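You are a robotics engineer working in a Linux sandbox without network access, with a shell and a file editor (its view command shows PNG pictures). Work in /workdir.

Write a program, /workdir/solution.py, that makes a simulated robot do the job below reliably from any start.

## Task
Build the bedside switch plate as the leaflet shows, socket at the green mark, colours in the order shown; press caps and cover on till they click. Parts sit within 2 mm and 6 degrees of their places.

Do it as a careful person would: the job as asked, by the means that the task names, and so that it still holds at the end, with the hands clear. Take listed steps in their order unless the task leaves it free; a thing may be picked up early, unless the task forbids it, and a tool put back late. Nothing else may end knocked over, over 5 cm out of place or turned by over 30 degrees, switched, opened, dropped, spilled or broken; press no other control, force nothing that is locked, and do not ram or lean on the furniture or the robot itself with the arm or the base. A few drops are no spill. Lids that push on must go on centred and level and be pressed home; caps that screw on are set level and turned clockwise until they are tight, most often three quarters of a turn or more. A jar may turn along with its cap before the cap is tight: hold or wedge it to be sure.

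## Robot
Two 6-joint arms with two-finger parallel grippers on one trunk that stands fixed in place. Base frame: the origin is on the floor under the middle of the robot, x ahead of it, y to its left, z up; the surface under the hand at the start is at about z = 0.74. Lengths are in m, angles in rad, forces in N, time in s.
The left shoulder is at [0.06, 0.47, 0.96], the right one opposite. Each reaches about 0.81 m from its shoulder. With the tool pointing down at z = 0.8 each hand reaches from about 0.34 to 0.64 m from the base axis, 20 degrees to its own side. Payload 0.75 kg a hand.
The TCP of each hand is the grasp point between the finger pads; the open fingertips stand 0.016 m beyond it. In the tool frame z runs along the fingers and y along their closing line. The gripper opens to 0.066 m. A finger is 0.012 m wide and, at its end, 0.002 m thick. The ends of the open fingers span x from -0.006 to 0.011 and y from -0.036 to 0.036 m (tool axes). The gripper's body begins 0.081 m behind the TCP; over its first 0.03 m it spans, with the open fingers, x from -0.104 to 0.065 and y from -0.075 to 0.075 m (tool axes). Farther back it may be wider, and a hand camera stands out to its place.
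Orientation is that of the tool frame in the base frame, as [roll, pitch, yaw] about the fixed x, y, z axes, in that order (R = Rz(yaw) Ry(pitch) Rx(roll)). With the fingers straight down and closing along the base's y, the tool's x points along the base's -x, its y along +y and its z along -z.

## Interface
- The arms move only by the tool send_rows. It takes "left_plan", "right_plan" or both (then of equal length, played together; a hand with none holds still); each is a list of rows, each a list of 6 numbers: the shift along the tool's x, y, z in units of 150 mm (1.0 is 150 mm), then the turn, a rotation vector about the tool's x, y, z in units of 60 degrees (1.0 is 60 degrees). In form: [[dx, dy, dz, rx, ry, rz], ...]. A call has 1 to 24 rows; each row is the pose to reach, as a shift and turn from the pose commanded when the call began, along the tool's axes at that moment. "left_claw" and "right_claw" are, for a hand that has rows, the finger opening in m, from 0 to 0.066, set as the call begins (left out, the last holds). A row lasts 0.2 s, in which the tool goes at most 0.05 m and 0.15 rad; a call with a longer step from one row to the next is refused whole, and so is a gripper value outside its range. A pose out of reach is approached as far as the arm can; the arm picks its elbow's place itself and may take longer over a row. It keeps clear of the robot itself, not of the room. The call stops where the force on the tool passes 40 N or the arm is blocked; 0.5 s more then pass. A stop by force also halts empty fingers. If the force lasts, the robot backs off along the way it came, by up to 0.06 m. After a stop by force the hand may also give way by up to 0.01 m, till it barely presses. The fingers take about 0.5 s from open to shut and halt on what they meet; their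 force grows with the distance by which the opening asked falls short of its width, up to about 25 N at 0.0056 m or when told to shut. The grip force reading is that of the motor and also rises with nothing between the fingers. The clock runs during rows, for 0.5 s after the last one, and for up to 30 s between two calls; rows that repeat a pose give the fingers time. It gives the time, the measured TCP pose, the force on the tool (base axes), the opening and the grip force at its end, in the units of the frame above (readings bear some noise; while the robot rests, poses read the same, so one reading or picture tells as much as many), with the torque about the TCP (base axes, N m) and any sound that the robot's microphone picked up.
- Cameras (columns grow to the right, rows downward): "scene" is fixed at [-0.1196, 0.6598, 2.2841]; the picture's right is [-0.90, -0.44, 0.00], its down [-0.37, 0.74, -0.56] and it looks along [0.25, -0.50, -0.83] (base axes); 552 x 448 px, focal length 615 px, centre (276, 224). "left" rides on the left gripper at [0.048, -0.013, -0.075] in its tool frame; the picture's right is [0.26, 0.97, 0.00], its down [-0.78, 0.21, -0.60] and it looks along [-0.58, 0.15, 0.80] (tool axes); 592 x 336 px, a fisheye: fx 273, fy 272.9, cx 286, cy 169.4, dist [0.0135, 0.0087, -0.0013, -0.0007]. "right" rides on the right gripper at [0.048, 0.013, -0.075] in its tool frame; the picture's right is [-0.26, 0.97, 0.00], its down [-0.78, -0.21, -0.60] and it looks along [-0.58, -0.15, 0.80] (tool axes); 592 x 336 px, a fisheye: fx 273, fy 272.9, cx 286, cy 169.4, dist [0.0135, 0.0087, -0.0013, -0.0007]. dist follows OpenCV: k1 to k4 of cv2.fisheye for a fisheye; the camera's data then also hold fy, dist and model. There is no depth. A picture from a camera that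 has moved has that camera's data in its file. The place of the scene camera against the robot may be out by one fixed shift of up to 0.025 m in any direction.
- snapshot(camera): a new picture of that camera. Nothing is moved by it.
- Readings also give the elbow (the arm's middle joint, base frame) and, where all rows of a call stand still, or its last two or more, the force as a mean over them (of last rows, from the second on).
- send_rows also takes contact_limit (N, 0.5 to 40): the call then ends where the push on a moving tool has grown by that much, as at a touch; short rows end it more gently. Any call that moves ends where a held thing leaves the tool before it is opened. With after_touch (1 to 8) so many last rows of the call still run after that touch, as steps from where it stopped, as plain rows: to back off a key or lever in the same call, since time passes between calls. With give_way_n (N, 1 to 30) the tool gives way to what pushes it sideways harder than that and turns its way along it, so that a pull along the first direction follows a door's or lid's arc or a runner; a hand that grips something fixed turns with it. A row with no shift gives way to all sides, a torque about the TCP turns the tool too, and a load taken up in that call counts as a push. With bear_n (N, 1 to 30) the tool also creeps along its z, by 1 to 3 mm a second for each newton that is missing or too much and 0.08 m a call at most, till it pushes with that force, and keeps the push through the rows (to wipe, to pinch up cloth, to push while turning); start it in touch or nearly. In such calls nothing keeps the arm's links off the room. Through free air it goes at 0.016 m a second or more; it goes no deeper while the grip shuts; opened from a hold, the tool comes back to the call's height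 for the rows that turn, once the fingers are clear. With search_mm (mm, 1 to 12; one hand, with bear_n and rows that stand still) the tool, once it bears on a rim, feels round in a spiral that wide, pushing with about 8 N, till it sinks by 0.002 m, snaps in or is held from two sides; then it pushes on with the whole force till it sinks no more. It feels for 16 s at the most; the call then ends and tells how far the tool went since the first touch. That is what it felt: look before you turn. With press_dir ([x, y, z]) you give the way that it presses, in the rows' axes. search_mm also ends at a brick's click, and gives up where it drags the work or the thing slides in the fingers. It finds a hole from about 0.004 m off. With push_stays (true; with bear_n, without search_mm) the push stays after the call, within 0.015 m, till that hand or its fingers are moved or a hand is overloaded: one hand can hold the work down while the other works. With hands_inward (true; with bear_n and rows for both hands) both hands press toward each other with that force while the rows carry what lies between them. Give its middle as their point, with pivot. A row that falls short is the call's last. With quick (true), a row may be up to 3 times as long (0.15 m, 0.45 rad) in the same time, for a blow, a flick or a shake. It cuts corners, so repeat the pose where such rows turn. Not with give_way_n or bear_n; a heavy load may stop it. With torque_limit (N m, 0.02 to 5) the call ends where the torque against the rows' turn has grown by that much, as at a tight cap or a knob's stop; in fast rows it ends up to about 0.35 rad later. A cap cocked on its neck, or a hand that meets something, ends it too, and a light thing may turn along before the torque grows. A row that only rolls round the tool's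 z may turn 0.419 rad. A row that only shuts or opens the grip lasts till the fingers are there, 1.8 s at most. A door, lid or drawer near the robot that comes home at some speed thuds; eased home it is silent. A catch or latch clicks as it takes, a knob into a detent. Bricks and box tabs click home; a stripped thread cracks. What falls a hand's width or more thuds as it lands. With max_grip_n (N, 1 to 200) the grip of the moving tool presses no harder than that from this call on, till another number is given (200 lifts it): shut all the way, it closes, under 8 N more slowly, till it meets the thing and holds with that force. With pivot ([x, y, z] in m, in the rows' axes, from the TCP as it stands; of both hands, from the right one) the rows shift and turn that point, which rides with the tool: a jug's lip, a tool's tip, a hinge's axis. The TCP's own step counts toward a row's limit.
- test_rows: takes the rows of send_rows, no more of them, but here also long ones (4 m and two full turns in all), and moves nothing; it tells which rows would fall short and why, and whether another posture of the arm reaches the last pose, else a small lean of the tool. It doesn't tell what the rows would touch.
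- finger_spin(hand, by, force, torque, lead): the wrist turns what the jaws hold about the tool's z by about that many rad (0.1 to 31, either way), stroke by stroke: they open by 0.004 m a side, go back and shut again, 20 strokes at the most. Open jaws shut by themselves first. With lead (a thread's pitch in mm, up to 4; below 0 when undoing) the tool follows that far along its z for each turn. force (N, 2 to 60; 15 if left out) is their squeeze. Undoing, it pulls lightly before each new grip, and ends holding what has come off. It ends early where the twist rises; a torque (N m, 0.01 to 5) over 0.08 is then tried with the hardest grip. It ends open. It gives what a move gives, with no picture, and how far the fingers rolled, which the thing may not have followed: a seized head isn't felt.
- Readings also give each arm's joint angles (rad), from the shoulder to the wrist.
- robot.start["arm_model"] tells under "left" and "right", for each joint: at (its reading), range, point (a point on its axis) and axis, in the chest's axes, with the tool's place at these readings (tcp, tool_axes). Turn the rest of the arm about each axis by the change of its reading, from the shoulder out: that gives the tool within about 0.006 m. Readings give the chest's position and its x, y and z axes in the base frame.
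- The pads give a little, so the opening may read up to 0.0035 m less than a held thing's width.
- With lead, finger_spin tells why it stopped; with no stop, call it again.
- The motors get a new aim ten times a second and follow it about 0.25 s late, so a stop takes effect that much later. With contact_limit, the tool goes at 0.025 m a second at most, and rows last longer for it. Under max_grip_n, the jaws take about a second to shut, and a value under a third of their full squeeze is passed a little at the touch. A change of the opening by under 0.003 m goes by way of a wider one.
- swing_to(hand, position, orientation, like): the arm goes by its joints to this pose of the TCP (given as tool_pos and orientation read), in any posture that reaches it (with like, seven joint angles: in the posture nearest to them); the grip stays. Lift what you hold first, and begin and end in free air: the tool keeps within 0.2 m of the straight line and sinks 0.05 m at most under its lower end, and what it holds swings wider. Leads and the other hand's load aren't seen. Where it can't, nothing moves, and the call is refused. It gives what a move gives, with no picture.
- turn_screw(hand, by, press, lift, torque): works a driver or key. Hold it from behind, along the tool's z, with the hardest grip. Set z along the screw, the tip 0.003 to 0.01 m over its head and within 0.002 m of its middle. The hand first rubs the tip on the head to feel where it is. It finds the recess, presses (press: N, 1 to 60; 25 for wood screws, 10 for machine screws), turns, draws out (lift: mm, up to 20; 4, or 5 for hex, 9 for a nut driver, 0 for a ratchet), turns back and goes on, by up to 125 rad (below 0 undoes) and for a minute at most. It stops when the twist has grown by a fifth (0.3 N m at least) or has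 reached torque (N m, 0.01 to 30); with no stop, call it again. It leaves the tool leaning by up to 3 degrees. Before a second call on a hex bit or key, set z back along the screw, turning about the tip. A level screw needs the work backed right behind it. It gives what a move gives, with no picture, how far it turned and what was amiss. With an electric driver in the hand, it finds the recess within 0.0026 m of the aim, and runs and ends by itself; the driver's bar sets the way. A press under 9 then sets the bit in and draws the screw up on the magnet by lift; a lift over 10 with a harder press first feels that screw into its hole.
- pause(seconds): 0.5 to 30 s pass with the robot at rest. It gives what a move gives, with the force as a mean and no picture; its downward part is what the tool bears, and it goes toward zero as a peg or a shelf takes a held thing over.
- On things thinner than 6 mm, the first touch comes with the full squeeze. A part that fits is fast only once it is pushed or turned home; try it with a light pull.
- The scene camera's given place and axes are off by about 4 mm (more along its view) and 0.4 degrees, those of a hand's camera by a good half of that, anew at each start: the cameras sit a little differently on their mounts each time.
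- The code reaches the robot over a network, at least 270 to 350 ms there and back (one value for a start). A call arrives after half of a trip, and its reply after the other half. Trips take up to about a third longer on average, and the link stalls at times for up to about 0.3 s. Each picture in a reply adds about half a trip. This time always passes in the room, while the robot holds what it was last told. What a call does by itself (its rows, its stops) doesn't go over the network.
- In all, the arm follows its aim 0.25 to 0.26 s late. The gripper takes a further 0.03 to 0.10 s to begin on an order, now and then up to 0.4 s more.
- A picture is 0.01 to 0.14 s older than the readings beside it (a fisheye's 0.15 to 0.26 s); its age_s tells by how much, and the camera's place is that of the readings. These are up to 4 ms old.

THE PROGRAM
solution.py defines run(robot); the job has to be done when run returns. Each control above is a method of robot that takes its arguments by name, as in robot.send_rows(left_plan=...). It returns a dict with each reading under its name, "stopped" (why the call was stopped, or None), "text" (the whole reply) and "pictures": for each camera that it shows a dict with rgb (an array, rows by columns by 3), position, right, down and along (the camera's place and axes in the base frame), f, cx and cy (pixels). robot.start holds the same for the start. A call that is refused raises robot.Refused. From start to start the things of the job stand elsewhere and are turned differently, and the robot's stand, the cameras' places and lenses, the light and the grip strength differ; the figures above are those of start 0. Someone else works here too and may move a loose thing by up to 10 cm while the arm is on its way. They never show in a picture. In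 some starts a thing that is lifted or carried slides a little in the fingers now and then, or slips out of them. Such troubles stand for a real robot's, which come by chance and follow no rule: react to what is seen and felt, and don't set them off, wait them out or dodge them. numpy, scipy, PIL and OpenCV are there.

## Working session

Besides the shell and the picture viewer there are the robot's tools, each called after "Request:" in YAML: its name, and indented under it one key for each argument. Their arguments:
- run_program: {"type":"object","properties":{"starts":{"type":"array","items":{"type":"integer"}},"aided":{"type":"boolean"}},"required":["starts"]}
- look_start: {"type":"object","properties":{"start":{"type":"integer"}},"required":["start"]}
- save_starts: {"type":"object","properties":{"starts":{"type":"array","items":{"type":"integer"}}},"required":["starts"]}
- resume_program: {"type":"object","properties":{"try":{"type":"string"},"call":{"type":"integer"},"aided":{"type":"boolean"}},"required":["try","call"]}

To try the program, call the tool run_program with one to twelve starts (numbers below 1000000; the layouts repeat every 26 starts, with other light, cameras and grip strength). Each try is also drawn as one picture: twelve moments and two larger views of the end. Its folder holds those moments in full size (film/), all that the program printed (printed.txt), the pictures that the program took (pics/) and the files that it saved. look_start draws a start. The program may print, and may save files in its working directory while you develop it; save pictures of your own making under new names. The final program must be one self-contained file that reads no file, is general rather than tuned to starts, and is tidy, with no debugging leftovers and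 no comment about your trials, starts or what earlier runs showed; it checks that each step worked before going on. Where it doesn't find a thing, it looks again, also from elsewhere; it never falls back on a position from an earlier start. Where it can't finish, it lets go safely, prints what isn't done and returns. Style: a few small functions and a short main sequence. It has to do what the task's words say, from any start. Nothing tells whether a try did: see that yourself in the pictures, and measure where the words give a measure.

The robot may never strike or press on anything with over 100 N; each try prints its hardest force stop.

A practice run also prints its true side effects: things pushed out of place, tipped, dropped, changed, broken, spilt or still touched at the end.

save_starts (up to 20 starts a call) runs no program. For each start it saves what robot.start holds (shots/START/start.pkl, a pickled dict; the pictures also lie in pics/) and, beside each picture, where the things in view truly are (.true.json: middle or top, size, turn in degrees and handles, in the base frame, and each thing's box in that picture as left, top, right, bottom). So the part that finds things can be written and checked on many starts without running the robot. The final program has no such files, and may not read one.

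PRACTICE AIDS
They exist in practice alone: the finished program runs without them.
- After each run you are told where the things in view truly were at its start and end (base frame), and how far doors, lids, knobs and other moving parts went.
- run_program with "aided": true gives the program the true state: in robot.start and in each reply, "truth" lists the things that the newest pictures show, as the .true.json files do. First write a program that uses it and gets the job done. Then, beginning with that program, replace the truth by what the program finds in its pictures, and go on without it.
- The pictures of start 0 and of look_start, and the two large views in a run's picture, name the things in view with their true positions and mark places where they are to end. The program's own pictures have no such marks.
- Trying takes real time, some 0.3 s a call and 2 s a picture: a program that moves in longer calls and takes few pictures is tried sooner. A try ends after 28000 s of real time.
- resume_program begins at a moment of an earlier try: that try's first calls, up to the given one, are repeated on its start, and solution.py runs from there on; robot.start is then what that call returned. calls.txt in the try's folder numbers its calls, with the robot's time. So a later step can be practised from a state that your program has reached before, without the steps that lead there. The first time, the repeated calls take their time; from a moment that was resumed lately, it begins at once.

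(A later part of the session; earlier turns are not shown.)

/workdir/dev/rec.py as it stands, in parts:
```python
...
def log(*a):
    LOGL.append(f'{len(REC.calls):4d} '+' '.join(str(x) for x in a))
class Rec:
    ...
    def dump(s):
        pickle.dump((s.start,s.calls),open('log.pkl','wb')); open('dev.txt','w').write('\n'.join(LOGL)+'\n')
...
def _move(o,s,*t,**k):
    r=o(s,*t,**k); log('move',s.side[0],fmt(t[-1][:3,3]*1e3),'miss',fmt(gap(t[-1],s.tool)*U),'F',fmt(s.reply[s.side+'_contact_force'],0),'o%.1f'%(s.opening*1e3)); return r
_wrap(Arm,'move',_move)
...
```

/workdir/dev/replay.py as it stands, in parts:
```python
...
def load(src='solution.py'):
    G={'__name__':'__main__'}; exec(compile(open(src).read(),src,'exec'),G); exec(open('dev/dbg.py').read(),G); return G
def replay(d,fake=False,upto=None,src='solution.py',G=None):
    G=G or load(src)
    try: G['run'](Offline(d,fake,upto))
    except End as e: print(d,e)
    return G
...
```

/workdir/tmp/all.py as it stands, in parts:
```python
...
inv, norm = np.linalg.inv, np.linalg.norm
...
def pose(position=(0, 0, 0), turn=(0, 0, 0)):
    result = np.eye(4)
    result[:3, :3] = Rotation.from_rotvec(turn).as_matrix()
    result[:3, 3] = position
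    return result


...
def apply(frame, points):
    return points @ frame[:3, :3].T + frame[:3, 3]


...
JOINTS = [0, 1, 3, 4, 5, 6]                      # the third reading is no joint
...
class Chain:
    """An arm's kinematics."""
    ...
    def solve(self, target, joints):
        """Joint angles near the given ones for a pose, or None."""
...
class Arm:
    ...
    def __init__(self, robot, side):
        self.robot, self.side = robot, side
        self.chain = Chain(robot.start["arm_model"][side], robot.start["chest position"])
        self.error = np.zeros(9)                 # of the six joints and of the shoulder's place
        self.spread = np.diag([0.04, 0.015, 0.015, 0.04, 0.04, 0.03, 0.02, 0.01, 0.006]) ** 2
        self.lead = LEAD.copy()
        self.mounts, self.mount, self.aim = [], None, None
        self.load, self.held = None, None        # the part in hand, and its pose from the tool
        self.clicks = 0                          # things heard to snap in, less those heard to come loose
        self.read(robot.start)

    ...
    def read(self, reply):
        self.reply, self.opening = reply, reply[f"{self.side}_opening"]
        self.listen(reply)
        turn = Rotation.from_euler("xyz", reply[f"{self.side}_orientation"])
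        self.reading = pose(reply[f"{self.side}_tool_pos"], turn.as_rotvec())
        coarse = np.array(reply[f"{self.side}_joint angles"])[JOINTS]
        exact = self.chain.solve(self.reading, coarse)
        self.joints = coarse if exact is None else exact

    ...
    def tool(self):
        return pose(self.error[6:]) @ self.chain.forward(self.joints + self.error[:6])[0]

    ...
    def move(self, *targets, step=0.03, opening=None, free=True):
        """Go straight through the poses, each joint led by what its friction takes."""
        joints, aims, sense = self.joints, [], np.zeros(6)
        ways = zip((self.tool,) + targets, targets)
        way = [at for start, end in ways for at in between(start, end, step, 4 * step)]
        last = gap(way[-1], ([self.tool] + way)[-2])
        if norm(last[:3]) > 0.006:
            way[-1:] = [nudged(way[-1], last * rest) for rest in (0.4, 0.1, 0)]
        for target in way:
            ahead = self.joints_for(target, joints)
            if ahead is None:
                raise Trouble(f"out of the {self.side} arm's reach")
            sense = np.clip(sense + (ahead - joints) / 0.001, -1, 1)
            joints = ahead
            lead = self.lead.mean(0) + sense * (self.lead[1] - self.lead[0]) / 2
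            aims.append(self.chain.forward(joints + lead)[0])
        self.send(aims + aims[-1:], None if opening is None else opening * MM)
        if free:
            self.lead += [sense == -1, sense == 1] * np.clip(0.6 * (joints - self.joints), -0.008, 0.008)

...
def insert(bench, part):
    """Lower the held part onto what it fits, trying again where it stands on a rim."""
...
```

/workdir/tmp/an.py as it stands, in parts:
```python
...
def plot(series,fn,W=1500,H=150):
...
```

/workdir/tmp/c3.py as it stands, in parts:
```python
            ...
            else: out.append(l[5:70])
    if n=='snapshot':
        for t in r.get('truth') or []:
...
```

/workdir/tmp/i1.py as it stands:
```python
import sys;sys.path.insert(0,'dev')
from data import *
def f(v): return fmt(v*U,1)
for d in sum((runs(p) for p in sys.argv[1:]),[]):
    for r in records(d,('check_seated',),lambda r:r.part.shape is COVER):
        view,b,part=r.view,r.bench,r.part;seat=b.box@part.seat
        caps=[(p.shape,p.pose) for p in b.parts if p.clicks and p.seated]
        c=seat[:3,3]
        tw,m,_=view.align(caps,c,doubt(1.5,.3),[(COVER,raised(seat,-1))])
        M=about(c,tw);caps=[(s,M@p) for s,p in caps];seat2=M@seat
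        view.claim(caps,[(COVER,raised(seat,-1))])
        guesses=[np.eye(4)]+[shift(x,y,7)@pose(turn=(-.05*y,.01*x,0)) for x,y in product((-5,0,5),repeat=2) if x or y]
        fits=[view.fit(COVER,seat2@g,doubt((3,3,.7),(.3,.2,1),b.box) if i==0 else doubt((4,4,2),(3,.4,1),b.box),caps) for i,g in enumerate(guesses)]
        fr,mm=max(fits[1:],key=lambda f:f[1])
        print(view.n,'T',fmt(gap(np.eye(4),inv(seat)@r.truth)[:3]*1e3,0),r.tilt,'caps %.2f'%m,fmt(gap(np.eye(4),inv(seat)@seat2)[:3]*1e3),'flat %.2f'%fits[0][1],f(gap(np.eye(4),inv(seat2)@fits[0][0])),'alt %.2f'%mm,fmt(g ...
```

View /workdir/tmp/a.png

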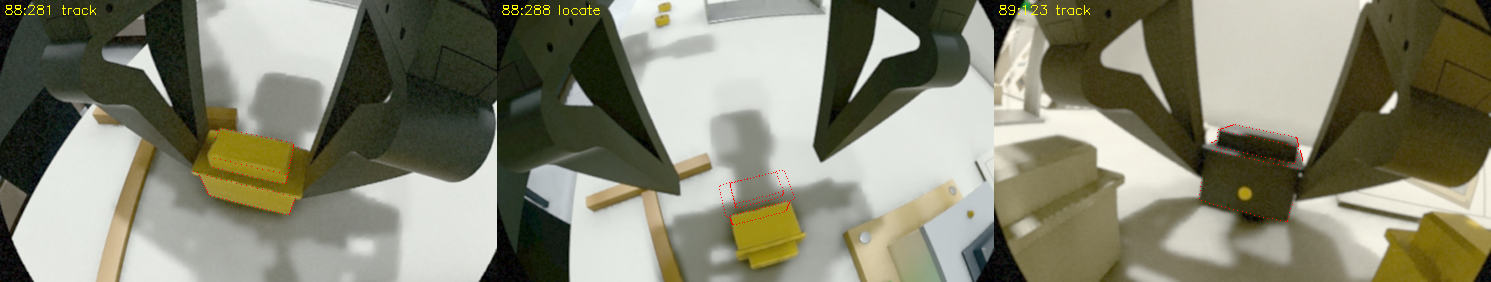

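```bash
cd /workdir && cat tmp/c2.py; python3 tmp/c2.py '0[12]*' | cut -c1-250 | tail -24; cat > tmp/t4.py <<'EOF'
# slides from truth in consecutive replies while holding
import sys,pickle,glob,numpy as np
from scipy.spatial.transform import Rotation as R
for f in sorted(sum((glob.glob(f'runs/{p}/log.pkl') for p in sys.argv[1:]),[])):
    st,calls=pickle.load(open(f,'rb'));prev={};out=[];holds=0
    for i,(n,k,r) in enumerate(calls):
        if n!='send_rows': continue
        s='left' if 'left_plan' in k else 'right'
        if r[s+'_grasp_force']<8 or r[s+'_opening']<.01: prev.pop(s,None);continue
        p=np.array(r[s+'_tool_pos']);M=R.from_euler('xyz',r[s+'_orientation'])
        T=[t for t in r.get('truth') or [] if 'yaw' in t and 'rest' not in t['name'] and 'box' not in t['name'] and (s not in prev or t['name']==prev[s][0])]
        if not T: continue
        t=min(T,key=lambda t:np.linalg.norm(t['centre']-p));v=M.inv().apply(t['centre']-p)*1e3
        if s in prev:
            d=v-prev[s][1]
            if np.linalg.norm(d)>3 and d[2]>2: out.append(f"{i+1}{s[0]} {t['name'][:6]}{np.round(d).astype(int).tolist()}")
        else: holds+=1
        prev[s]=(t['name'],v)
    print(f[5:-8],holds,*out)
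EOF
python3 tmp/t4.py '02[123]*' | sed 's/, /,/g' | cut -c1-260
```

```text
# slip-outs: where, and how the part came to lie
import sys,pickle,re,glob,numpy as np
for d in sorted(glob.glob('runs/'+sys.argv[1])):
    try: st,calls=pickle.load(open(f'{d}/log.pkl','rb'))
    except Exception: continue
    L=open(f'{d}/dev.txt').read().split('\n')
    for i,(n,k,r) in enumerate(calls):
        if 'left the tool' in r['text']:
            pk=[l for l in L if ' PICK ' in l and int(l[:4])<=i][-1];name=pk.split()[2]+' '+pk.split()[3];sd='right' if 'right_plan' in k else 'left'
            nx=next(c[2] for c in calls[i:] if c[0]=='snapshot');sc=[c[2] for c in calls[i:i+3] if c[0]=='snapshot']
            T=[t for s in sc for t in s['truth'] if name in t['name']]
            t=min(T,key=lambda t:np.linalg.norm(np.subtract(t['centre'],r[sd+'_tool_pos'])[:2]),default={})
            print(d[5:],i+1,'+%d'%(i+1-int(pk[:4])),name,re.findall(r'row \d+',r['text'])[0],'of',len(k[sd+'_plan']),'tool',r[sd+'_tool_pos'],'o',r[sd+'_opening'],[t.get(k) for k in('centre','yaw','tilt','foot_top_z')],'gf',calls[i-2][2].get(sd+'_grasp_force'))
015_start64 558 +9 cover plate row 8 of 14 tool [0.3951, -0.2662, 0.8231] o 0.0 [[0.36, -0.32, 0.757], -92.0, 0, [0.752, 0.762]] gf 24.2
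016_start62 504 +9 cover plate row 15 of 15 tool [0.4424, -0.1928, 0.8503] o 0.0 [[0.47, -0.205, 0.812], -90.0, 16, [0.791, 0.832]] gf 33.5
016_start66 70 +11 grid frame row 6 of 6 tool [0.488, -0.19, 0.8379] o 0.0 [[0.485, -0.184, 0.803], -90.0, 0, [0.801, 0.806]] gf 32.6
021_start79 216 +27 switch module row 1 of 7 tool [0.4853, -0.1829, 0.8359] o 0.0 [[0.485, -0.179, 0.79], -90.0, 0, [0.773, 0.808]] gf None
021_start82 105 +10 socket module row 9 of 12 tool [0.4241, -0.0653, 0.8566] o 0.0 [[0.375, -0.016, 0.761], -92.0, 85, [0.738, 0.785]] gf 33.4
021_start87 201 +10 switch module row 14 of 14 tool [0.4849, -0.1994, 0.8622] o 0.0 [[0.486, -0.201, 0.804], -90.0, 34, [0.777, 0.83]] gf 27.9
023_start89 124 +10 socket module row 10 of 18 tool [0.4367, -0.0204, 0.8489] o 0.0 [[0.505, 0.041, 0.761], -64.0, 85, [0.738, 0.785]] gf 33.0
021_start61 27 549r red ro[-2,-3,3] 551r red ro[-28,-8,26] 558r red ro[0,-3,10] 563r red ro[0,-6,12] 568r red ro[-2,-4,9] 573r red ro[-1,-6,6] 578r red ro[-3,-4,8] 583r red ro[3,-2,8] 588r red ro[-2,-4,6] 593r red ro[-1,-4,9] 598r red ro[2,-3,6] 606r red ro[1,
021_start78 23 518r cover [3,0,3]
021_start79 22 199r switch[2,-2,5] 315r switch[1,-2,2] 477r red ro[-5,3,2]
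021_start80 24 578r red ro[0,1,8] 580r red ro[-35,-8,20] 587r red ro[-1,-4,8] 592r red ro[-1,-4,11] 597r red ro[-2,-1,13] 602r red ro[0,-5,12] 607r red ro[-1,-2,13] 612r red ro[1,-2,11] 617r red ro[-2,-5,11] 622r red ro[-1,-5,10] 627r red ro[2,-5,9] 635r red r
021_start82 3
021_start83 22 373r red ro[-4,0,2]
021_start84 23
021_start85 22
021_start86 23
021_start87 8 68r grid f[-1,-1,5] 105r wide s[0,-1,5]
022_start78 23 517r cover [3,0,3]
022_start80 22
022_start82 23 547r cover [-1,-1,7]
022_start87 6
023_start61 23
023_start86 23 68r grid f[3,3,2]
023_start87 10 105r wide s[0,0,3]
023_start88 11 138l switch[8,-1,2]
023_start89 3
023_start90 24 255r switch[-2,1,3] 310r switch[-1,1,3] 348r pilot [-2,2,3] 544r cover [2,0,2]
023_start91 22
023_start92 23 142r switch[2,0,3] 354r socket[0,-1,3] 375r red ro[1,-1,3] 457r blue r[1,-2,3] 530r cover [6,-1,3]
023_start93 22 68r grid f[-1,-1,3] 191r switch[2,-1,2] 229r switch[2,-1,2] 251r switch[1,-1,3] 289r switch[2,-1,3] 327r pilot [1,-2,3]
023_start94 21
```

```bash
cd /workdir && python3 tmp/i1.py '023*' | cut -c1-150; cat dev/replay.py | head -60
```

```text
61:543 T [1 -1 6] 3 caps 0.61 [-0.4 -1.6 2.0] flat 0.70 [-1.2 0.9 1.8 -0.1 -0.0 -0.0] alt 0.79 [1 -0 5 0 3 1]
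61:550 T [0 -0 1] 0 caps 0.60 [-0.1 -1.8 2.6] flat 0.87 [0.6 0.6 0.4 -0.0 0.1 0.9] alt 0.86 [1 1 1 -0 0 1]
86:570 T [-1 7 8] 14 caps 0.49 [-0.5 -2.5 2.8] flat 0.59 [0.3 2.3 -0.6 -0.2 0.0 -0.0] alt 0.78 [-3 8 6 -13 -0 -0]
86:578 T [-3 7 11] 14 caps 0.49 [-0.7 -1.6 2.4] flat 0.62 [-0.2 -6.9 -0.5 -0.4 0.1 0.2] alt 0.78 [-3 6 11 -13 -2 -1]
86:585 T [-2 -2 0] 0 caps 0.66 [-0.7 -1.9 2.5] flat 0.81 [-1.7 -1.4 -0.6 0.2 -0.0 -0.1] alt 0.70 [2 -1 1 2 3 1]
90:549 T [1 7 9] 14 caps 0.49 [-0.6 -1.5 3.8] flat 0.76 [-0.7 1.8 0.7 0.3 0.1 0.2] alt 0.77 [1 5 7 -14 -0 -0]
90:557 T [1 7 11] 13 caps 0.47 [-0.4 -1.0 3.6] flat 0.49 [0.9 -7.8 -0.1 0.0 0.1 -0.2] alt 0.78 [-1 7 8 -12 1 -0]
90:564 T [1 7 11] 13 caps 0.47 [-0.5 -1.1 3.6] flat 0.56 [-1.5 -10.2 -0.3 -0.0 0.1 -0.4] alt 0.77 [-0 6 9 -13 1 -0]
90:571 T [1 7 11] 13 caps 0.47 [-0.3 -1.0 3.5] flat 0.54 [-0.3 1.1 2.0 0.5 -0.1 0.2] alt 0.77 [5 1 3 2 3 1]
90:578 T [-2 9 8] 15 caps 0.48 [-0.4 -1.2 3.5] flat 0.70 [-0.4 1.2 2.5 0.9 0.1 0.1] alt 0.76 [-2 8 7 -14 -0 -0]
90:586 T [-3 8 11] 14 caps 0.46 [-0.7 -1.2 3.6] flat 0.48 [-3.9 -7.5 -0.7 -0.1 -0.1 0.7] alt 0.72 [-6 8 7 -12 -2 -0]
90:593 T [-3 8 11] 14 caps 0.47 [-0.7 -1.1 3.6] flat 0.49 [-2.5 -8.0 -0.2 0.1 -0.1 0.3] alt 0.73 [-3 6 9 -13 -2 -0]
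90:600 T [-3 8 11] 14 caps 0.46 [-0.7 -1.1 3.5] flat 0.48 [-1.2 -7.7 -0.6 0.1 -0.1 0.4] alt 0.73 [-4 7 9 -13 -2 -0]
91:524 T [0 -0 1] 0 caps 0.62 [-0.8 -1.7 2.5] flat 0.94 [0.7 0.6 0.3 0.1 -0.1 0.7] alt 0.79 [0 -1 3 -1 -0 1]
92:543 T [8 -1 8] 5 caps 0.53 [-0.2 -1.6 4.2] flat 0.45 [5.2 -0.5 1.4 -0.1 -0.0 -0.7] alt 0.69 [9 0 6 5 2 0]
92:550 T [0 -0 1] 0 caps 0.56 [-0.3 -1.9 4.6] flat 0.82 [0.6 0.3 -1.2 0.2 -0.1 0.0] alt 0.83 [0 0 -1 0 -0 0]
93:544 T [0 0 1] 0 caps 0.63 [-0.7 -2.4 2.8] flat 0.89 [0.7 1.3 0.3 0.3 -0.0 0.2] alt 0.90 [1 1 0 0 -0 0]
94:540 T [-4 -2 7] 4 caps 0.61 [-0.7 -1.8 2.4] flat 0.51 [2.1 -1.0 2.9 -0.0 -0.1 0.4] alt 0.77 [-3 -1 6 3 -3 -0]
94:547 T [20 0 6] 4 caps 0.58 [0.9 -2.0 3.3] flat 0.58 [1.6 2.6 0.5 0.1 -0.0 -1.1] alt 0.73 [6 1 5 0 3 -0]
94:554 T [0 -0 1] 0 caps 0.62 [0.5 -2.0 3.1] flat 0.91 [0.0 1.0 -0.3 -0.1 -0.1 0.6] alt 0.90 [-0 1 -0 -0 -0 1]
# usage: from replay import *; G=replay('runs/008_start0')  -> globals of the program, with VIEWS, LOGL
import os; os.environ['OMP_NUM_THREADS']='1'; os.environ['OPENBLAS_NUM_THREADS']='1'
import pickle,glob,cv2,numpy as np,sys,json
from scipy.spatial.transform import Rotation
os.system('rm -f /workdir/tmp/a.png')
class End(BaseException): pass
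class Offline:
    offline=True
    class Refused(Exception): pass
    def __init__(s,d,fake,upto):
        s.start,s.log=pickle.load(open(d+'/log.pkl','rb')); s.d=d; s.i=0; s.fake=fake; s.last=dict(s.start); s.pics=dict(s.start['pictures']); s.aim={}
        s.files=sorted((f for f in glob.glob(d+'/pics/*.png') if '/000_' not in f),key=lambda f:int(f.split('/')[-1].split('_')[0]))
        if upto: s.log=s.log[:upto]
    def sync(s):
        while s.i<len(s.log) and s.log[s.i][0]!='snapshot': s.last=dict(s.log[s.i][2]); s.i+=1
        return s.last
    def __getattr__(s,name):
        def call(**kw):
            for sd in ('left','right'):
                if kw.get('hand')==sd and name=='swing_to': s.aim[sd]=(np.array(kw['position']),Rotation.from_euler('xyz',kw['orientation']))
                if sd+'_plan' in kw:
                    p,R=s.aim[sd]; r=np.array(kw[sd+'_plan'][-1]); s.aim[sd]=(p+R.apply(r[:3]*.15),R*Rotation.from_rotvec(r[3:]*np.pi/3))
            if s.i<len(s.log) and s.log[s.i][0]==name:
                r=s.log[s.i][2]; s.i+=1
                for c,p in r['pictures'].items(): p['rgb']=cv2.imread(s.files.pop(0))[:,:,::-1].copy()
                if name!='snapshot': s.last=dict(r)
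                return r
            if s.i<len(s.log) and name!='snapshot': return dict(s.last,stopped=None)
            if not s.fake: raise End(f'end at {s.i}/{len(s.log)}')
            s.log=[]
            if name=='snapshot':
                c=kw['camera']; p=dict(s.pics[c]); R=Rotation.from_euler('xyz',s.last[c+'_orientation'])*Rotation.from_euler('xyz',s.start[c+'_orientation']).inv()
                p['position']=R.apply(np.subtract(p['position'],s.start[c+'_tool_pos']))+s.last[c+'_tool_pos']
                for k in ('right','down','along'): p[k]=R.apply(p[k])
                return {'pictures':{c:p},'text':''}
            for sd,(p,R) in s.aim.items(): s.last[sd+'_tool_pos']=p; s.last[sd+'_orientation']=R.as_euler('xyz')
            return dict(s.last)
        return call
def load(src='solution.py'):
    G={'__name__':'__main__'}; exec(compile(open(src).read(),src,'exec'),G); exec(open('dev/dbg.py').read(),G); return G
def replay(d,fake=False,upto=None,src='solution.py',G=None):
    G=G or load(src)
    try: G['run'](Offline(d,fake,upto))
    except End as e: print(d,e)
    return G
def show(G,views,nc=3,sc=1.0,crop=None,fn='/workdir/tmp/a.png',sel=slice(-3,None),gamma=.7):
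    ims=[]
    for v in views:
        fits=getattr(v,'fits',[])[sel]
        groups=[([(sh,v.camera@np.linalg.inv(f[2])@p) for sh,p in f[0]],[(sh,v.camera@np.linalg.inv(f[2])@p) for sh,p in f[1]]) for f in fits]
        ims.append(G['draw'](v,groups,sc,crop,text=f'{v.n} '+' '.join('%.2f'%f[3] for f in fits),gamma=gamma))
    G['montage'](ims,nc,fn)
```

```bash
cd /workdir && sed -i "s/    if n=='snapshot':/    if n=='snapshot' or len(sys.argv)>4:/" tmp/c3.py; python3 tmp/c3.py 023_start94 540 554 all | cut -c1-200; python3 tmp/c3.py 023_start93 537 548 all | cut -c1-200; python3 tmp/c3.py 023_start86 585 597 all | cut -c1-200;  python3 tmp/c3.py 023_start89 72 82 all | cut -c1-200
```

```text
540 check_seated 0.78 [-3.0 -1.0 6.0 2.7 -2.8 -0.3] | cover[-4 -2 7] y0 t4
541 mv(-152 -5 51) miss(-4 -4 -1) F[-19 -19 -1] | cover[-4 -2 7] y0 t4
542 cover[-4 -2 7] y0 t4
543 mv(-152 -5 16) miss(0 -1 -0) F[6 7 3] | cover[-4 -2 7] y0 t4
544 mv(-136 -5 16) miss(-4 -4 -5) F[22 26 -4] | wide [-66 -1 2] y0 t3 | switc[-32 -1 1] y0 t1 | switc[-10 -1 1] y0 t0 | socke[-65 -1 2] y0 t3 | red r[-32 -1 1] y1 t1 | black[-10 -1 1] y0 t0 | cover[3 
545 mv(-152 -5 51) miss(-1 -1 -7) F[19 18 -4] | cover[2 -2 6] y0 t9
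546 TEXT ['heard: pop'] | mv(-9 -45 87) miss(-0 0 -3) F[13 11 -3] | socke[-66 -1 2] y0 t0 | cover[20 0 6] y0 t4
547 check_seated 0.74 [6.6 1.5 4.5 0.9 2.9 -0.2] | socke[-66 -1 2] y0 t0 | cover[20 0 6] y0 t4
548 mv(135 -1 51) miss(2 -2 2) F[12 4 -3] | socke[-66 -1 2] y0 t0 | cover[20 0 6] y0 t4
549 socke[-66 -1 2] y0 t0 | cover[20 0 6] y0 t4
550 mv(135 -1 16) miss(1 1 5) F[2 1 5] | socke[-66 -1 2] y0 t0 | cover[20 0 6] y0 t4
551 mv(115 -1 16) miss(0 0 2) F[-13 -5 4] | socke[-66 -1 2] y0 t0 | cover[0 0 1] y0 t0
552 mv(135 -1 51) miss(1 0 2) F[-2 -0 -7] | socke[-66 -1 2] y0 t0 | cover[0 0 1] y0 t0
553 mv(-9 -45 87) miss(-1 0 0) F[-13 -9 -1] | socke[-66 -1 2] y0 t0 | cover[0 0 1] y0 t0
554 check_seated 0.91 [-0.0 1.0 -0.4 -0.1 -0.1 0.6] | socke[-66 -1 2] y0 t0 | cover[0 0 1] y0 t0
537 track 0.80 [-0.1 -0.2 0.1 -0.5 -0.1 0.1] | cover[4 4 25] y0 t13
538 mv(-12 -35 38) miss(-1 -0 1) F[2 -0 4] | cover[1 3 16] y0 t13
539 mv(-18 -41 40) miss(2 2 -2) F[12 6 -4] | pilot[77 -1 1] y0 t2 | switc[32 -1 1] y0 t0 | switc[55 -1 1] y0 t0 | orang[76 -1 1] y0 t2 | blue [32 -1 1] y0 t0 | black[55 -1 1] y0 t0 | cover[-3 -1 16] y
540 mv(-16 -39 38) miss(-0 0 0) F[-4 -4 -2] | pilot[77 -1 1] y0 t2 | orang[76 -1 1] y0 t2 | cover[-3 -1 16] y0 t13
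541 cover[0 0 1] y0 t0
542 mv(-15 -34 70) miss(1 -1 -8) F[-3 -0 -8] | cover[0 0 1] y0 t0
543 mv(-13 -47 87) miss(-1 0 2) F[16 12 -2] | cover[0 0 1] y0 t0
544 check_seated 0.89 [0.7 1.3 0.3 0.3 -0.0 0.2] | cover[0 0 1] y0 t0
545 mv(-16 -5 49) miss(1 -3 -1) F[-12 -8 2] | cover[0 0 1] y0 t0
546 TEXT ['heard: snap'] | mv(-16 -5 18) miss(1 -0 12) F[-1 1 23] | cover[0 1 0] y0 t0
547 mv(-16 -5 51) miss(-1 -0 -4) F[-3 -2 -7] | NOTE p9:1:0 | cover[0 0 0] y0 t0
548 mv(194 -115 80) miss(-3 2 7) F[13 4 -2] | cover[0 0 0] y0 t0
585 check_seated 0.81 [-1.7 -1.4 -0.6 0.2 -0.0 -0.1] | cover[-2 -2 0] y0 t0
586 mv(-9 -15 49) miss(-2 3 2) F[-15 -10 -0] | cover[-2 -2 0] y0 t0
587 mv(-9 -15 18) miss(-0 1 10) F[-3 -2 17] | cover[-2 -2 0] y0 t0
588 mv(-7 -13 18) miss(-3 1 10) F[-8 -6 16] | pilot[77 -1 1] y0 t1 | orang[76 -1 1] y-1 t1 | cover[-3 0 0] y-1 t0
589 mv(-5 -11 18) miss(-5 -1 10) F[-1 1 18] | pilot[77 0 1] y0 t1 | orang[76 0 1] y-1 t1 | cover[-3 0 0] y-1 t0
590 mv(-3 -9 18) miss(-7 -2 10) F[2 4 19] | pilot[77 0 1] y0 t1 | orang[76 0 1] y-1 t1 | cover[-3 0 0] y-1 t0
591 mv(-1 -7 18) miss(-8 -2 10) F[-16 -6 12] | cover[-2 2 0] y0 t0
592 mv(-9 -15 51) miss(0 1 -0) F[-2 -1 -7] | NOTE p9:1:4 | cover[-1 2 0] y0 t0
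593 mv(-9 -15 49) miss(-0 0 0) F[17 11 -3] | cover[-1 2 0] y0 t0
594 TEXT ['heard: snap'] | mv(-9 -15 14) miss(0 0 14) F[-10 -7 21] | cover[-1 2 0] y0 t0
595 mv(-9 -15 51) miss(1 -0 -0) F[-2 0 -7] | NOTE p13:1:0 | cover[0 0 0] y0 t0
596 mv(206 -115 80) miss(-2 -0 5) F[12 3 -3] | cover[0 0 0] y0 t0
597 mv(204 -115 155) miss(-0 -1 2) F[0 -1 -9] | cover[0 0 0] y0 t0
72 mv(-2 -9 18) miss(-0 2 1) F[1 1 4] | grid [0 2 14] y0 t1
73 track 0.81 [-0.0 -0.1 0.0 0.0 0.0 0.0] | grid [0 2 14] y0 t1
74 mv(-2 -9 7) miss(-0 1 4) F[-8 -6 7] | grid [0 1 6] y-1 t2
75 mv(-2 -8 4) miss(0 0 6) F[-8 -6 12] | grid [0 1 5] y-1 t2
76 mv(-2 -8 10) miss(0 0 0) F[-7 -6 -0] | grid [0 2 5] y-1 t2
77 grid [0 2 5] y-1 t2
78 mv(-2 -8 42) miss(2 -3 -8) F[-1 -1 -7] | grid [0 2 5] y-1 t2
79 mv(-3 -53 82) miss(-0 0 0) F[15 11 -3] | grid [0 2 5] y-1 t2
80 check_seated 0.75 [-0.6 0.7 6.6 -0.5 2.5 -0.6] | TROUBLE it does not lie in its place | NOTE recover | grid [0 2 5] y-1 t2
81 grid [0 2 5] y-1 t2
82 mv(-4 -55 84) miss(-0 -0 0) F[6 3 1] | grid [0 2 5] y-1 t2
```

```bash
cd /workdir && cat > tmp/r1.py <<'EOF'
import sys;sys.path.insert(0,'dev')
from replay import *
G=load();import traceback
def tr(o,s,*a):
    o(s,*a);f=sys._getframe(1)
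    while f and f.f_code.co_name!='move': f=f.f_back
    if f and 'arm\'s reach' in a[0]:
        L=f.f_locals;i=[k for k,w in enumerate(L['way']) if w is L['target']][0];arm=L['self']
        print(len(G['REC'].calls),i,len(L['way']),np.round(L['target'][:3,3]*1e3),np.round(L['joints'],2),'now',np.round(arm.joints,2),np.round(arm.tool[:3,3]*1e3),[np.round(t[:3,3]*1e3).tolist() for t in L['targets']][:3])
        print(np.round(arm.chain.limits.T,2))
G['_wrap'](G['Trouble'],'__init__',tr)
replay('runs/023_start86',upto=143,G=G)
EOF
time python3 tmp/r1.py 2>&1 | tail -12
```

```text
141 50 63 [550. 162. 852.] [ 0.63  0.67  1.49  2.45 -0.32 -3.  ] now [ 0.87  1.1   0.96 -1.1   1.03  1.8 ] [542. 115. 787.] [[542.0, 115.0, 851.0], [525.0, 115.0, 851.0], [507.0, 114.0, 851.0]]
[[-3.05 -1.82  0.03 -3.05 -1.83 -3.05]
 [ 3.05  1.22  3.11  3.05  2.2   3.05]]
runs/023_start86 end at 143/143
real	1m46.095s
user	1m45.880s
sys	0m0.284s
```

```bash
cd /workdir && cat > tmp/l1.py <<'EOF'
import sys;sys.path.insert(0,'dev')
from data import *
import matplotlib;matplotlib.use('Agg');import matplotlib.pyplot as plt
R=Rotation;out={}
for s in sys.argv[1:]:
    st,calls=pickle.load(open(f'runs/023_start{s}/log.pkl','rb'))
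    for sd in('left','right'):
        ch=Chain(st['arm_model'][sd],st['chest position']);rows=[];qp=None
        for i,(n,k,r) in enumerate(calls):
            if n=='swing_to' and k['hand']==sd: A=pose(k['position'],R.from_euler('xyz',k['orientation']).as_rotvec())
            if sd+'_plan' in k:
                W=np.array(k[sd+'_plan']);P=[A@pose(w[:3]*.15,w[3:]*np.pi/3) for w in W];A0=A;A=P[-1]
                T=pose(r[sd+'_tool_pos'],R.from_euler('xyz',r[sd+'_orientation']).as_rotvec())
                if r['stopped']: A=T;continue
                q=ch.solve(T,np.array(r[sd+'_joint angles'])[JOINTS])
                if q is None: continue
                a=ch.solve(A,q)
                if a is not None and qp is not None and len(W)<9: rows.append(np.r_[i,q,a-q,q-qp,norm((T[:3,3]-ch.pivots[1])[:2]),r[sd+'_contact_force']])
                qp=q
        out[s,sd]=np.array(rows)
pickle.dump(out,open('tmp/leads.pkl','wb'))
fig,ax=plt.subplots(len(sys.argv)-1,6,figsize=(18,2.6*(len(sys.argv)-1)))
for i,s in enumerate(sys.argv[1:]):
    for m,sd in enumerate(('left','right')):
        X=out[s,sd]
        for j in range(3):
            a=ax[i,3*m+j]
            for sg,c in((1,'r'),(-1,'b')):
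                k=sg*X[:,13+j]>.002;a.plot(X[k,3],X[k,7+j]*1e3,c+'.',ms=3)
            a.set_title(f'{s} {sd} j{j} vs elbow',fontsize=8);a.grid()
plt.tight_layout();plt.savefig('tmp/a.png',dpi=80)
EOF
python3 tmp/l1.py 88 94 86 61 2>&1 | tail -3
```

```text
    import matplotlib;matplotlib.use('Agg');import matplotlib.pyplot as plt
    ^^^^^^^^^^^^^^^^^
ModuleNotFoundError: No module named 'matplotlib'
```

View /workdir/tmp/a.png

```text
The path /workdir/tmp/a.png does not exist. Please provide a valid path.
```

```bash
cd /workdir && python3 - <<'EOF'
s=open('tmp/l1.py').read()
s=s.replace("import matplotlib;matplotlib.use('Agg');import matplotlib.pyplot as plt\n","")
s=s[:s.index('fig,ax=')]+'''
W,H=240,200;im=np.full((H*(len(sys.argv)-1),W*6,3),255,np.uint8)
for i,s in enumerate(sys.argv[1:]):
    for m,sd in enumerate(('left','right')):
        X=out[s,sd]
        for j in range(3):
            a=im[i*H:(i+1)*H,(3*m+j)*W:(3*m+j+1)*W];a[:,0]=a[0]=0;Y=lambda v:int(60-v*2)
            for v in range(-60,30,10): a[Y(v)]=200 if v else 0
            for sg,c in((1,(0,0,255)),(-1,(255,0,0))):
                for x in X[sg*X[:,13+j]>.002]: cv2.circle(a,(int(x[3]*100),Y(x[7+j]*1e3)),1,c,-1)
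            cv2.putText(a,f'{s} {sd} j{j}',(4,H-6),0,.4,(0,0,0))
cv2.imwrite('tmp/a.png',im)
'''
open('tmp/l1.py','w').write(s)
EOF
python3 tmp/l1.py 88 94 86 61 2>&1 | tail -3
```

```text
(no output)
```

View /workdir/tmp/a.png

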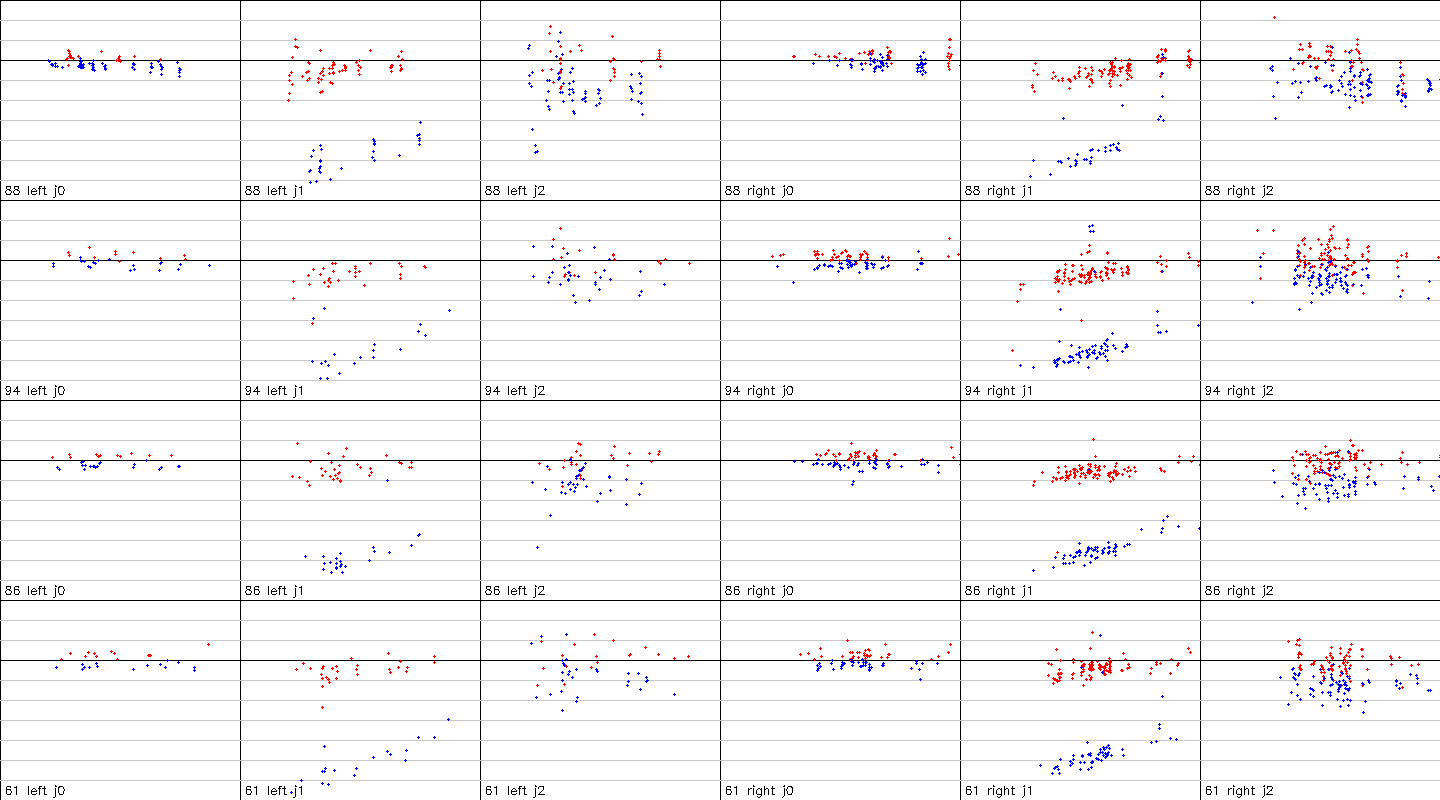

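```bash
cd /workdir && cat > tmp/l2.py <<'EOF'
import pickle,numpy as np
out=pickle.load(open('tmp/leads.pkl','rb'));np.set_printoptions(precision=1,suppress=True,linewidth=200)
for (s,sd),X in out.items():
    X=X[(X[:,-1]<6)];q,d,m=X[:,1:7],X[:,7:13]*1e3,X[:,13:19];o=''
    for sg in(-1,1):
        k=sg*m[:,1]>.004;A=np.c_[np.ones(k.sum()),X[k,19]-.5];c=np.linalg.lstsq(A,d[k,1],rcond=None)[0];o+=f' j1{sg:+d} {c} r{np.median(abs(A@c-d[k,1]))*1.5:.1f}'
    for j in(0,2):
        k=abs(m[:,j])>.006;best=[]
        for w in np.arange(1,400,.5):
            A=np.c_[np.ones(k.sum()),np.sign(m[k,j]),np.sin(w*q[k,j]),np.cos(w*q[k,j])];c=np.linalg.lstsq(A,d[k,j],rcond=None)[0];best.append((np.std(A@c-d[k,j]),w,c))
        b=min(best,key=lambda b:b[0]);o+=f' | j{j} sd{best[0][0]:.1f}->{b[0]:.1f} w{b[1]} {b[2]}'
    print(s,sd[0],o)
EOF
python3 tmp/l2.py
```

```text
88 l  j1-1 [-45.9 -69.1] r5.4 j1+1 [ -4.3 -14.3] r3.2 | j0 sd1.6->1.6 w283.0 [-1.   2.4  0.4  0.9] | j2 sd9.8->9.0 w63.0 [-9.5  6.9  0.6  5.3]
88 r  j1-1 [ -45.  -147.4] r4.9 j1+1 [ -6.5 -31.4] r3.1 | j0 sd2.7->2.6 w287.0 [ 0.1  2.1 -1.4 -0.6] | j2 sd6.1->6.1 w1.0 [-11.2   4.3   4.    6.9]
94 l  j1-1 [-44.9 -89.7] r3.4 j1+1 [ -6.1 -32.3] r2.6 | j0 sd1.7->1.5 w268.5 [0.1 1.9 0.4 1.1] | j2 sd6.7->6.0 w164.0 [-4.9  5.6 -3.5  5.2]
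94 r  j1-1 [ -46.  -103.3] r2.7 j1+1 [ -7.8 -43.2] r2.5 | j0 sd2.3->2.2 w307.5 [-0.5  2.9  1.4 -0.9] | j2 sd5.4->5.4 w1.5 [-4.2  5.8  1.2  3.7]
86 l  j1-1 [-44.1 -61.2] r3.4 j1+1 [ -4.6 -13.8] r3.5 | j0 sd1.0->0.8 w335.5 [-0.6  2.7 -0.4  0.8] | j2 sd6.5->6.4 w237.5 [-6.1  7.2  2.1  3.9]
86 r  j1-1 [-45.  -97.9] r3.0 j1+1 [ -6.5 -23.3] r2.1 | j0 sd1.5->1.4 w134.5 [ 0.4  2.9  0.2 -0.9] | j2 sd4.8->4.7 w83.0 [-6.3  6.1 -0.2 -1.9]
61 l  j1-1 [-47.7 -77.5] r3.7 j1+1 [ -4.4 -30.9] r2.9 | j0 sd1.7->1.3 w362.0 [-0.2  3.1  1.8 -0.1] | j2 sd7.5->6.4 w91.0 [-1.2  4.  -6.4 -4.2]
61 r  j1-1 [ -48.9 -101. ] r2.4 j1+1 [ -4.7 -26.9] r2.7 | j0 sd2.1->1.9 w28.0 [ 0.7  3.5 -0.1 -1.8] | j2 sd4.9->4.8 w285.0 [-7.4  6.  -1.3 -1.6]
```

```bash
cd /workdir && cat > tmp/l3.py <<'EOF'
import pickle,numpy as np
out=pickle.load(open('tmp/leads.pkl','rb'));np.set_printoptions(precision=1,suppress=True,linewidth=200)
L0=np.array([[-2.5,-46,-12,-3,-4,-4],[2.5,-5.5,0,3,4,4]])
for own,other,scale,decay in((0,0,1,0),(.6,0,0,0),(.6,0,1,0),(.3,0,1,0),(.6,.5,1,0),(.8,.7,1,0),(.4,.3,1,0),(.6,.3,1,0),(.6,.5,1,.2),(.8,.7,1,.1),(.15,.1,1,0)):
    E=[[] for j in range(6)]
    for key,X in out.items():
        L=L0.copy()
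        for x in X:
            if x[-1]>6.5: continue
            for j in range(6):
                if abs(x[13+j])>.003:
                    s=int(x[13+j]>0);e=x[7+j]*1e3-L[s,j]*(x[19]/.5 if j==1 and scale else 1);E[j].append(e);e=np.clip(e,-13,13);L[s,j]+=own*e;L[1-s,j]+=other*e
            L+=decay*(L0-L)
    print(own,other,scale,decay,np.array([np.mean(np.abs(e)) for e in E]))
X=out['88','right'][120:160];print(np.c_[X[:,0],X[:,7],X[:,13]*1e3,X[:,9],X[:,15]*1e3].round().astype(int).T)
EOF
python3 tmp/l3.py
```

```text
0 0 1 0 [1.6 3.4 4.9 3.1 4.  3.7]
0.6 0 0 0 [1.9 5.  5.3 3.1 4.4 3.9]
0.6 0 1 0 [1.9 3.6 5.3 3.1 4.4 3.9]
0.3 0 1 0 [1.7 3.4 4.9 2.8 4.1 3.5]
0.6 0.5 1 0 [1.8 3.5 5.3 3.1 4.4 4. ]
0.8 0.7 1 0 [2.  3.7 5.6 3.3 4.7 4.2]
0.4 0.3 1 0 [1.7 3.4 5.  3.  4.2 3.7]
0.6 0.3 1 0 [1.8 3.6 5.3 3.  4.4 3.9]
0.6 0.5 1 0.2 [1.7 3.3 5.  3.2 4.2 4. ]
0.8 0.7 1 0.1 [1.8 3.5 5.4 3.4 4.5 4.3]
0.15 0.1 1 0 [1.6 3.2 4.8 2.9 4.  3.5]
[[ 366  370  374  378  382  386  387  393  421  423  425  427  429  431  433  435  437  464  468  472  476  480  484  485  491  497  499  500  504  506  534  536  538  540  542  544  546  548  550
   577]
 [   0    0    0    0    0    0    0    0    0    0    0    0    0    0    0    0    0    0    0    0    0    0    0    0    0    0    0    0    0    0    0    0    0    0    0    0    0    0    0
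     0]
 [ -18 -125  -10  -66   -6    1    0 -100 -516   59  366  -55 -270   14  215  -10 -207  -35 -126  -15  -67   -5    1    0 -103    0   -1    0  -92 -114 -516   54  357  -54 -277   13  217  -11 -212
   -24]
 [   0    0    0    0    0    0    0    0    0    0    0    0    0    0    0    0    0    0    0    0    0    0    0    0    0    0    0    0    0    0    0    0    0    0    0    0    0    0    0
     0]
 [-178 -188 -234 -266  -28   -6    1 -185   26 -239  -12 -268    5 -330  -17  -69   14 -172 -190 -229 -270  -22  -12   -1 -168   11    0  -27  524 -156   41 -241  -15 -270   11 -329  -11  -81   22
  -175]]
```

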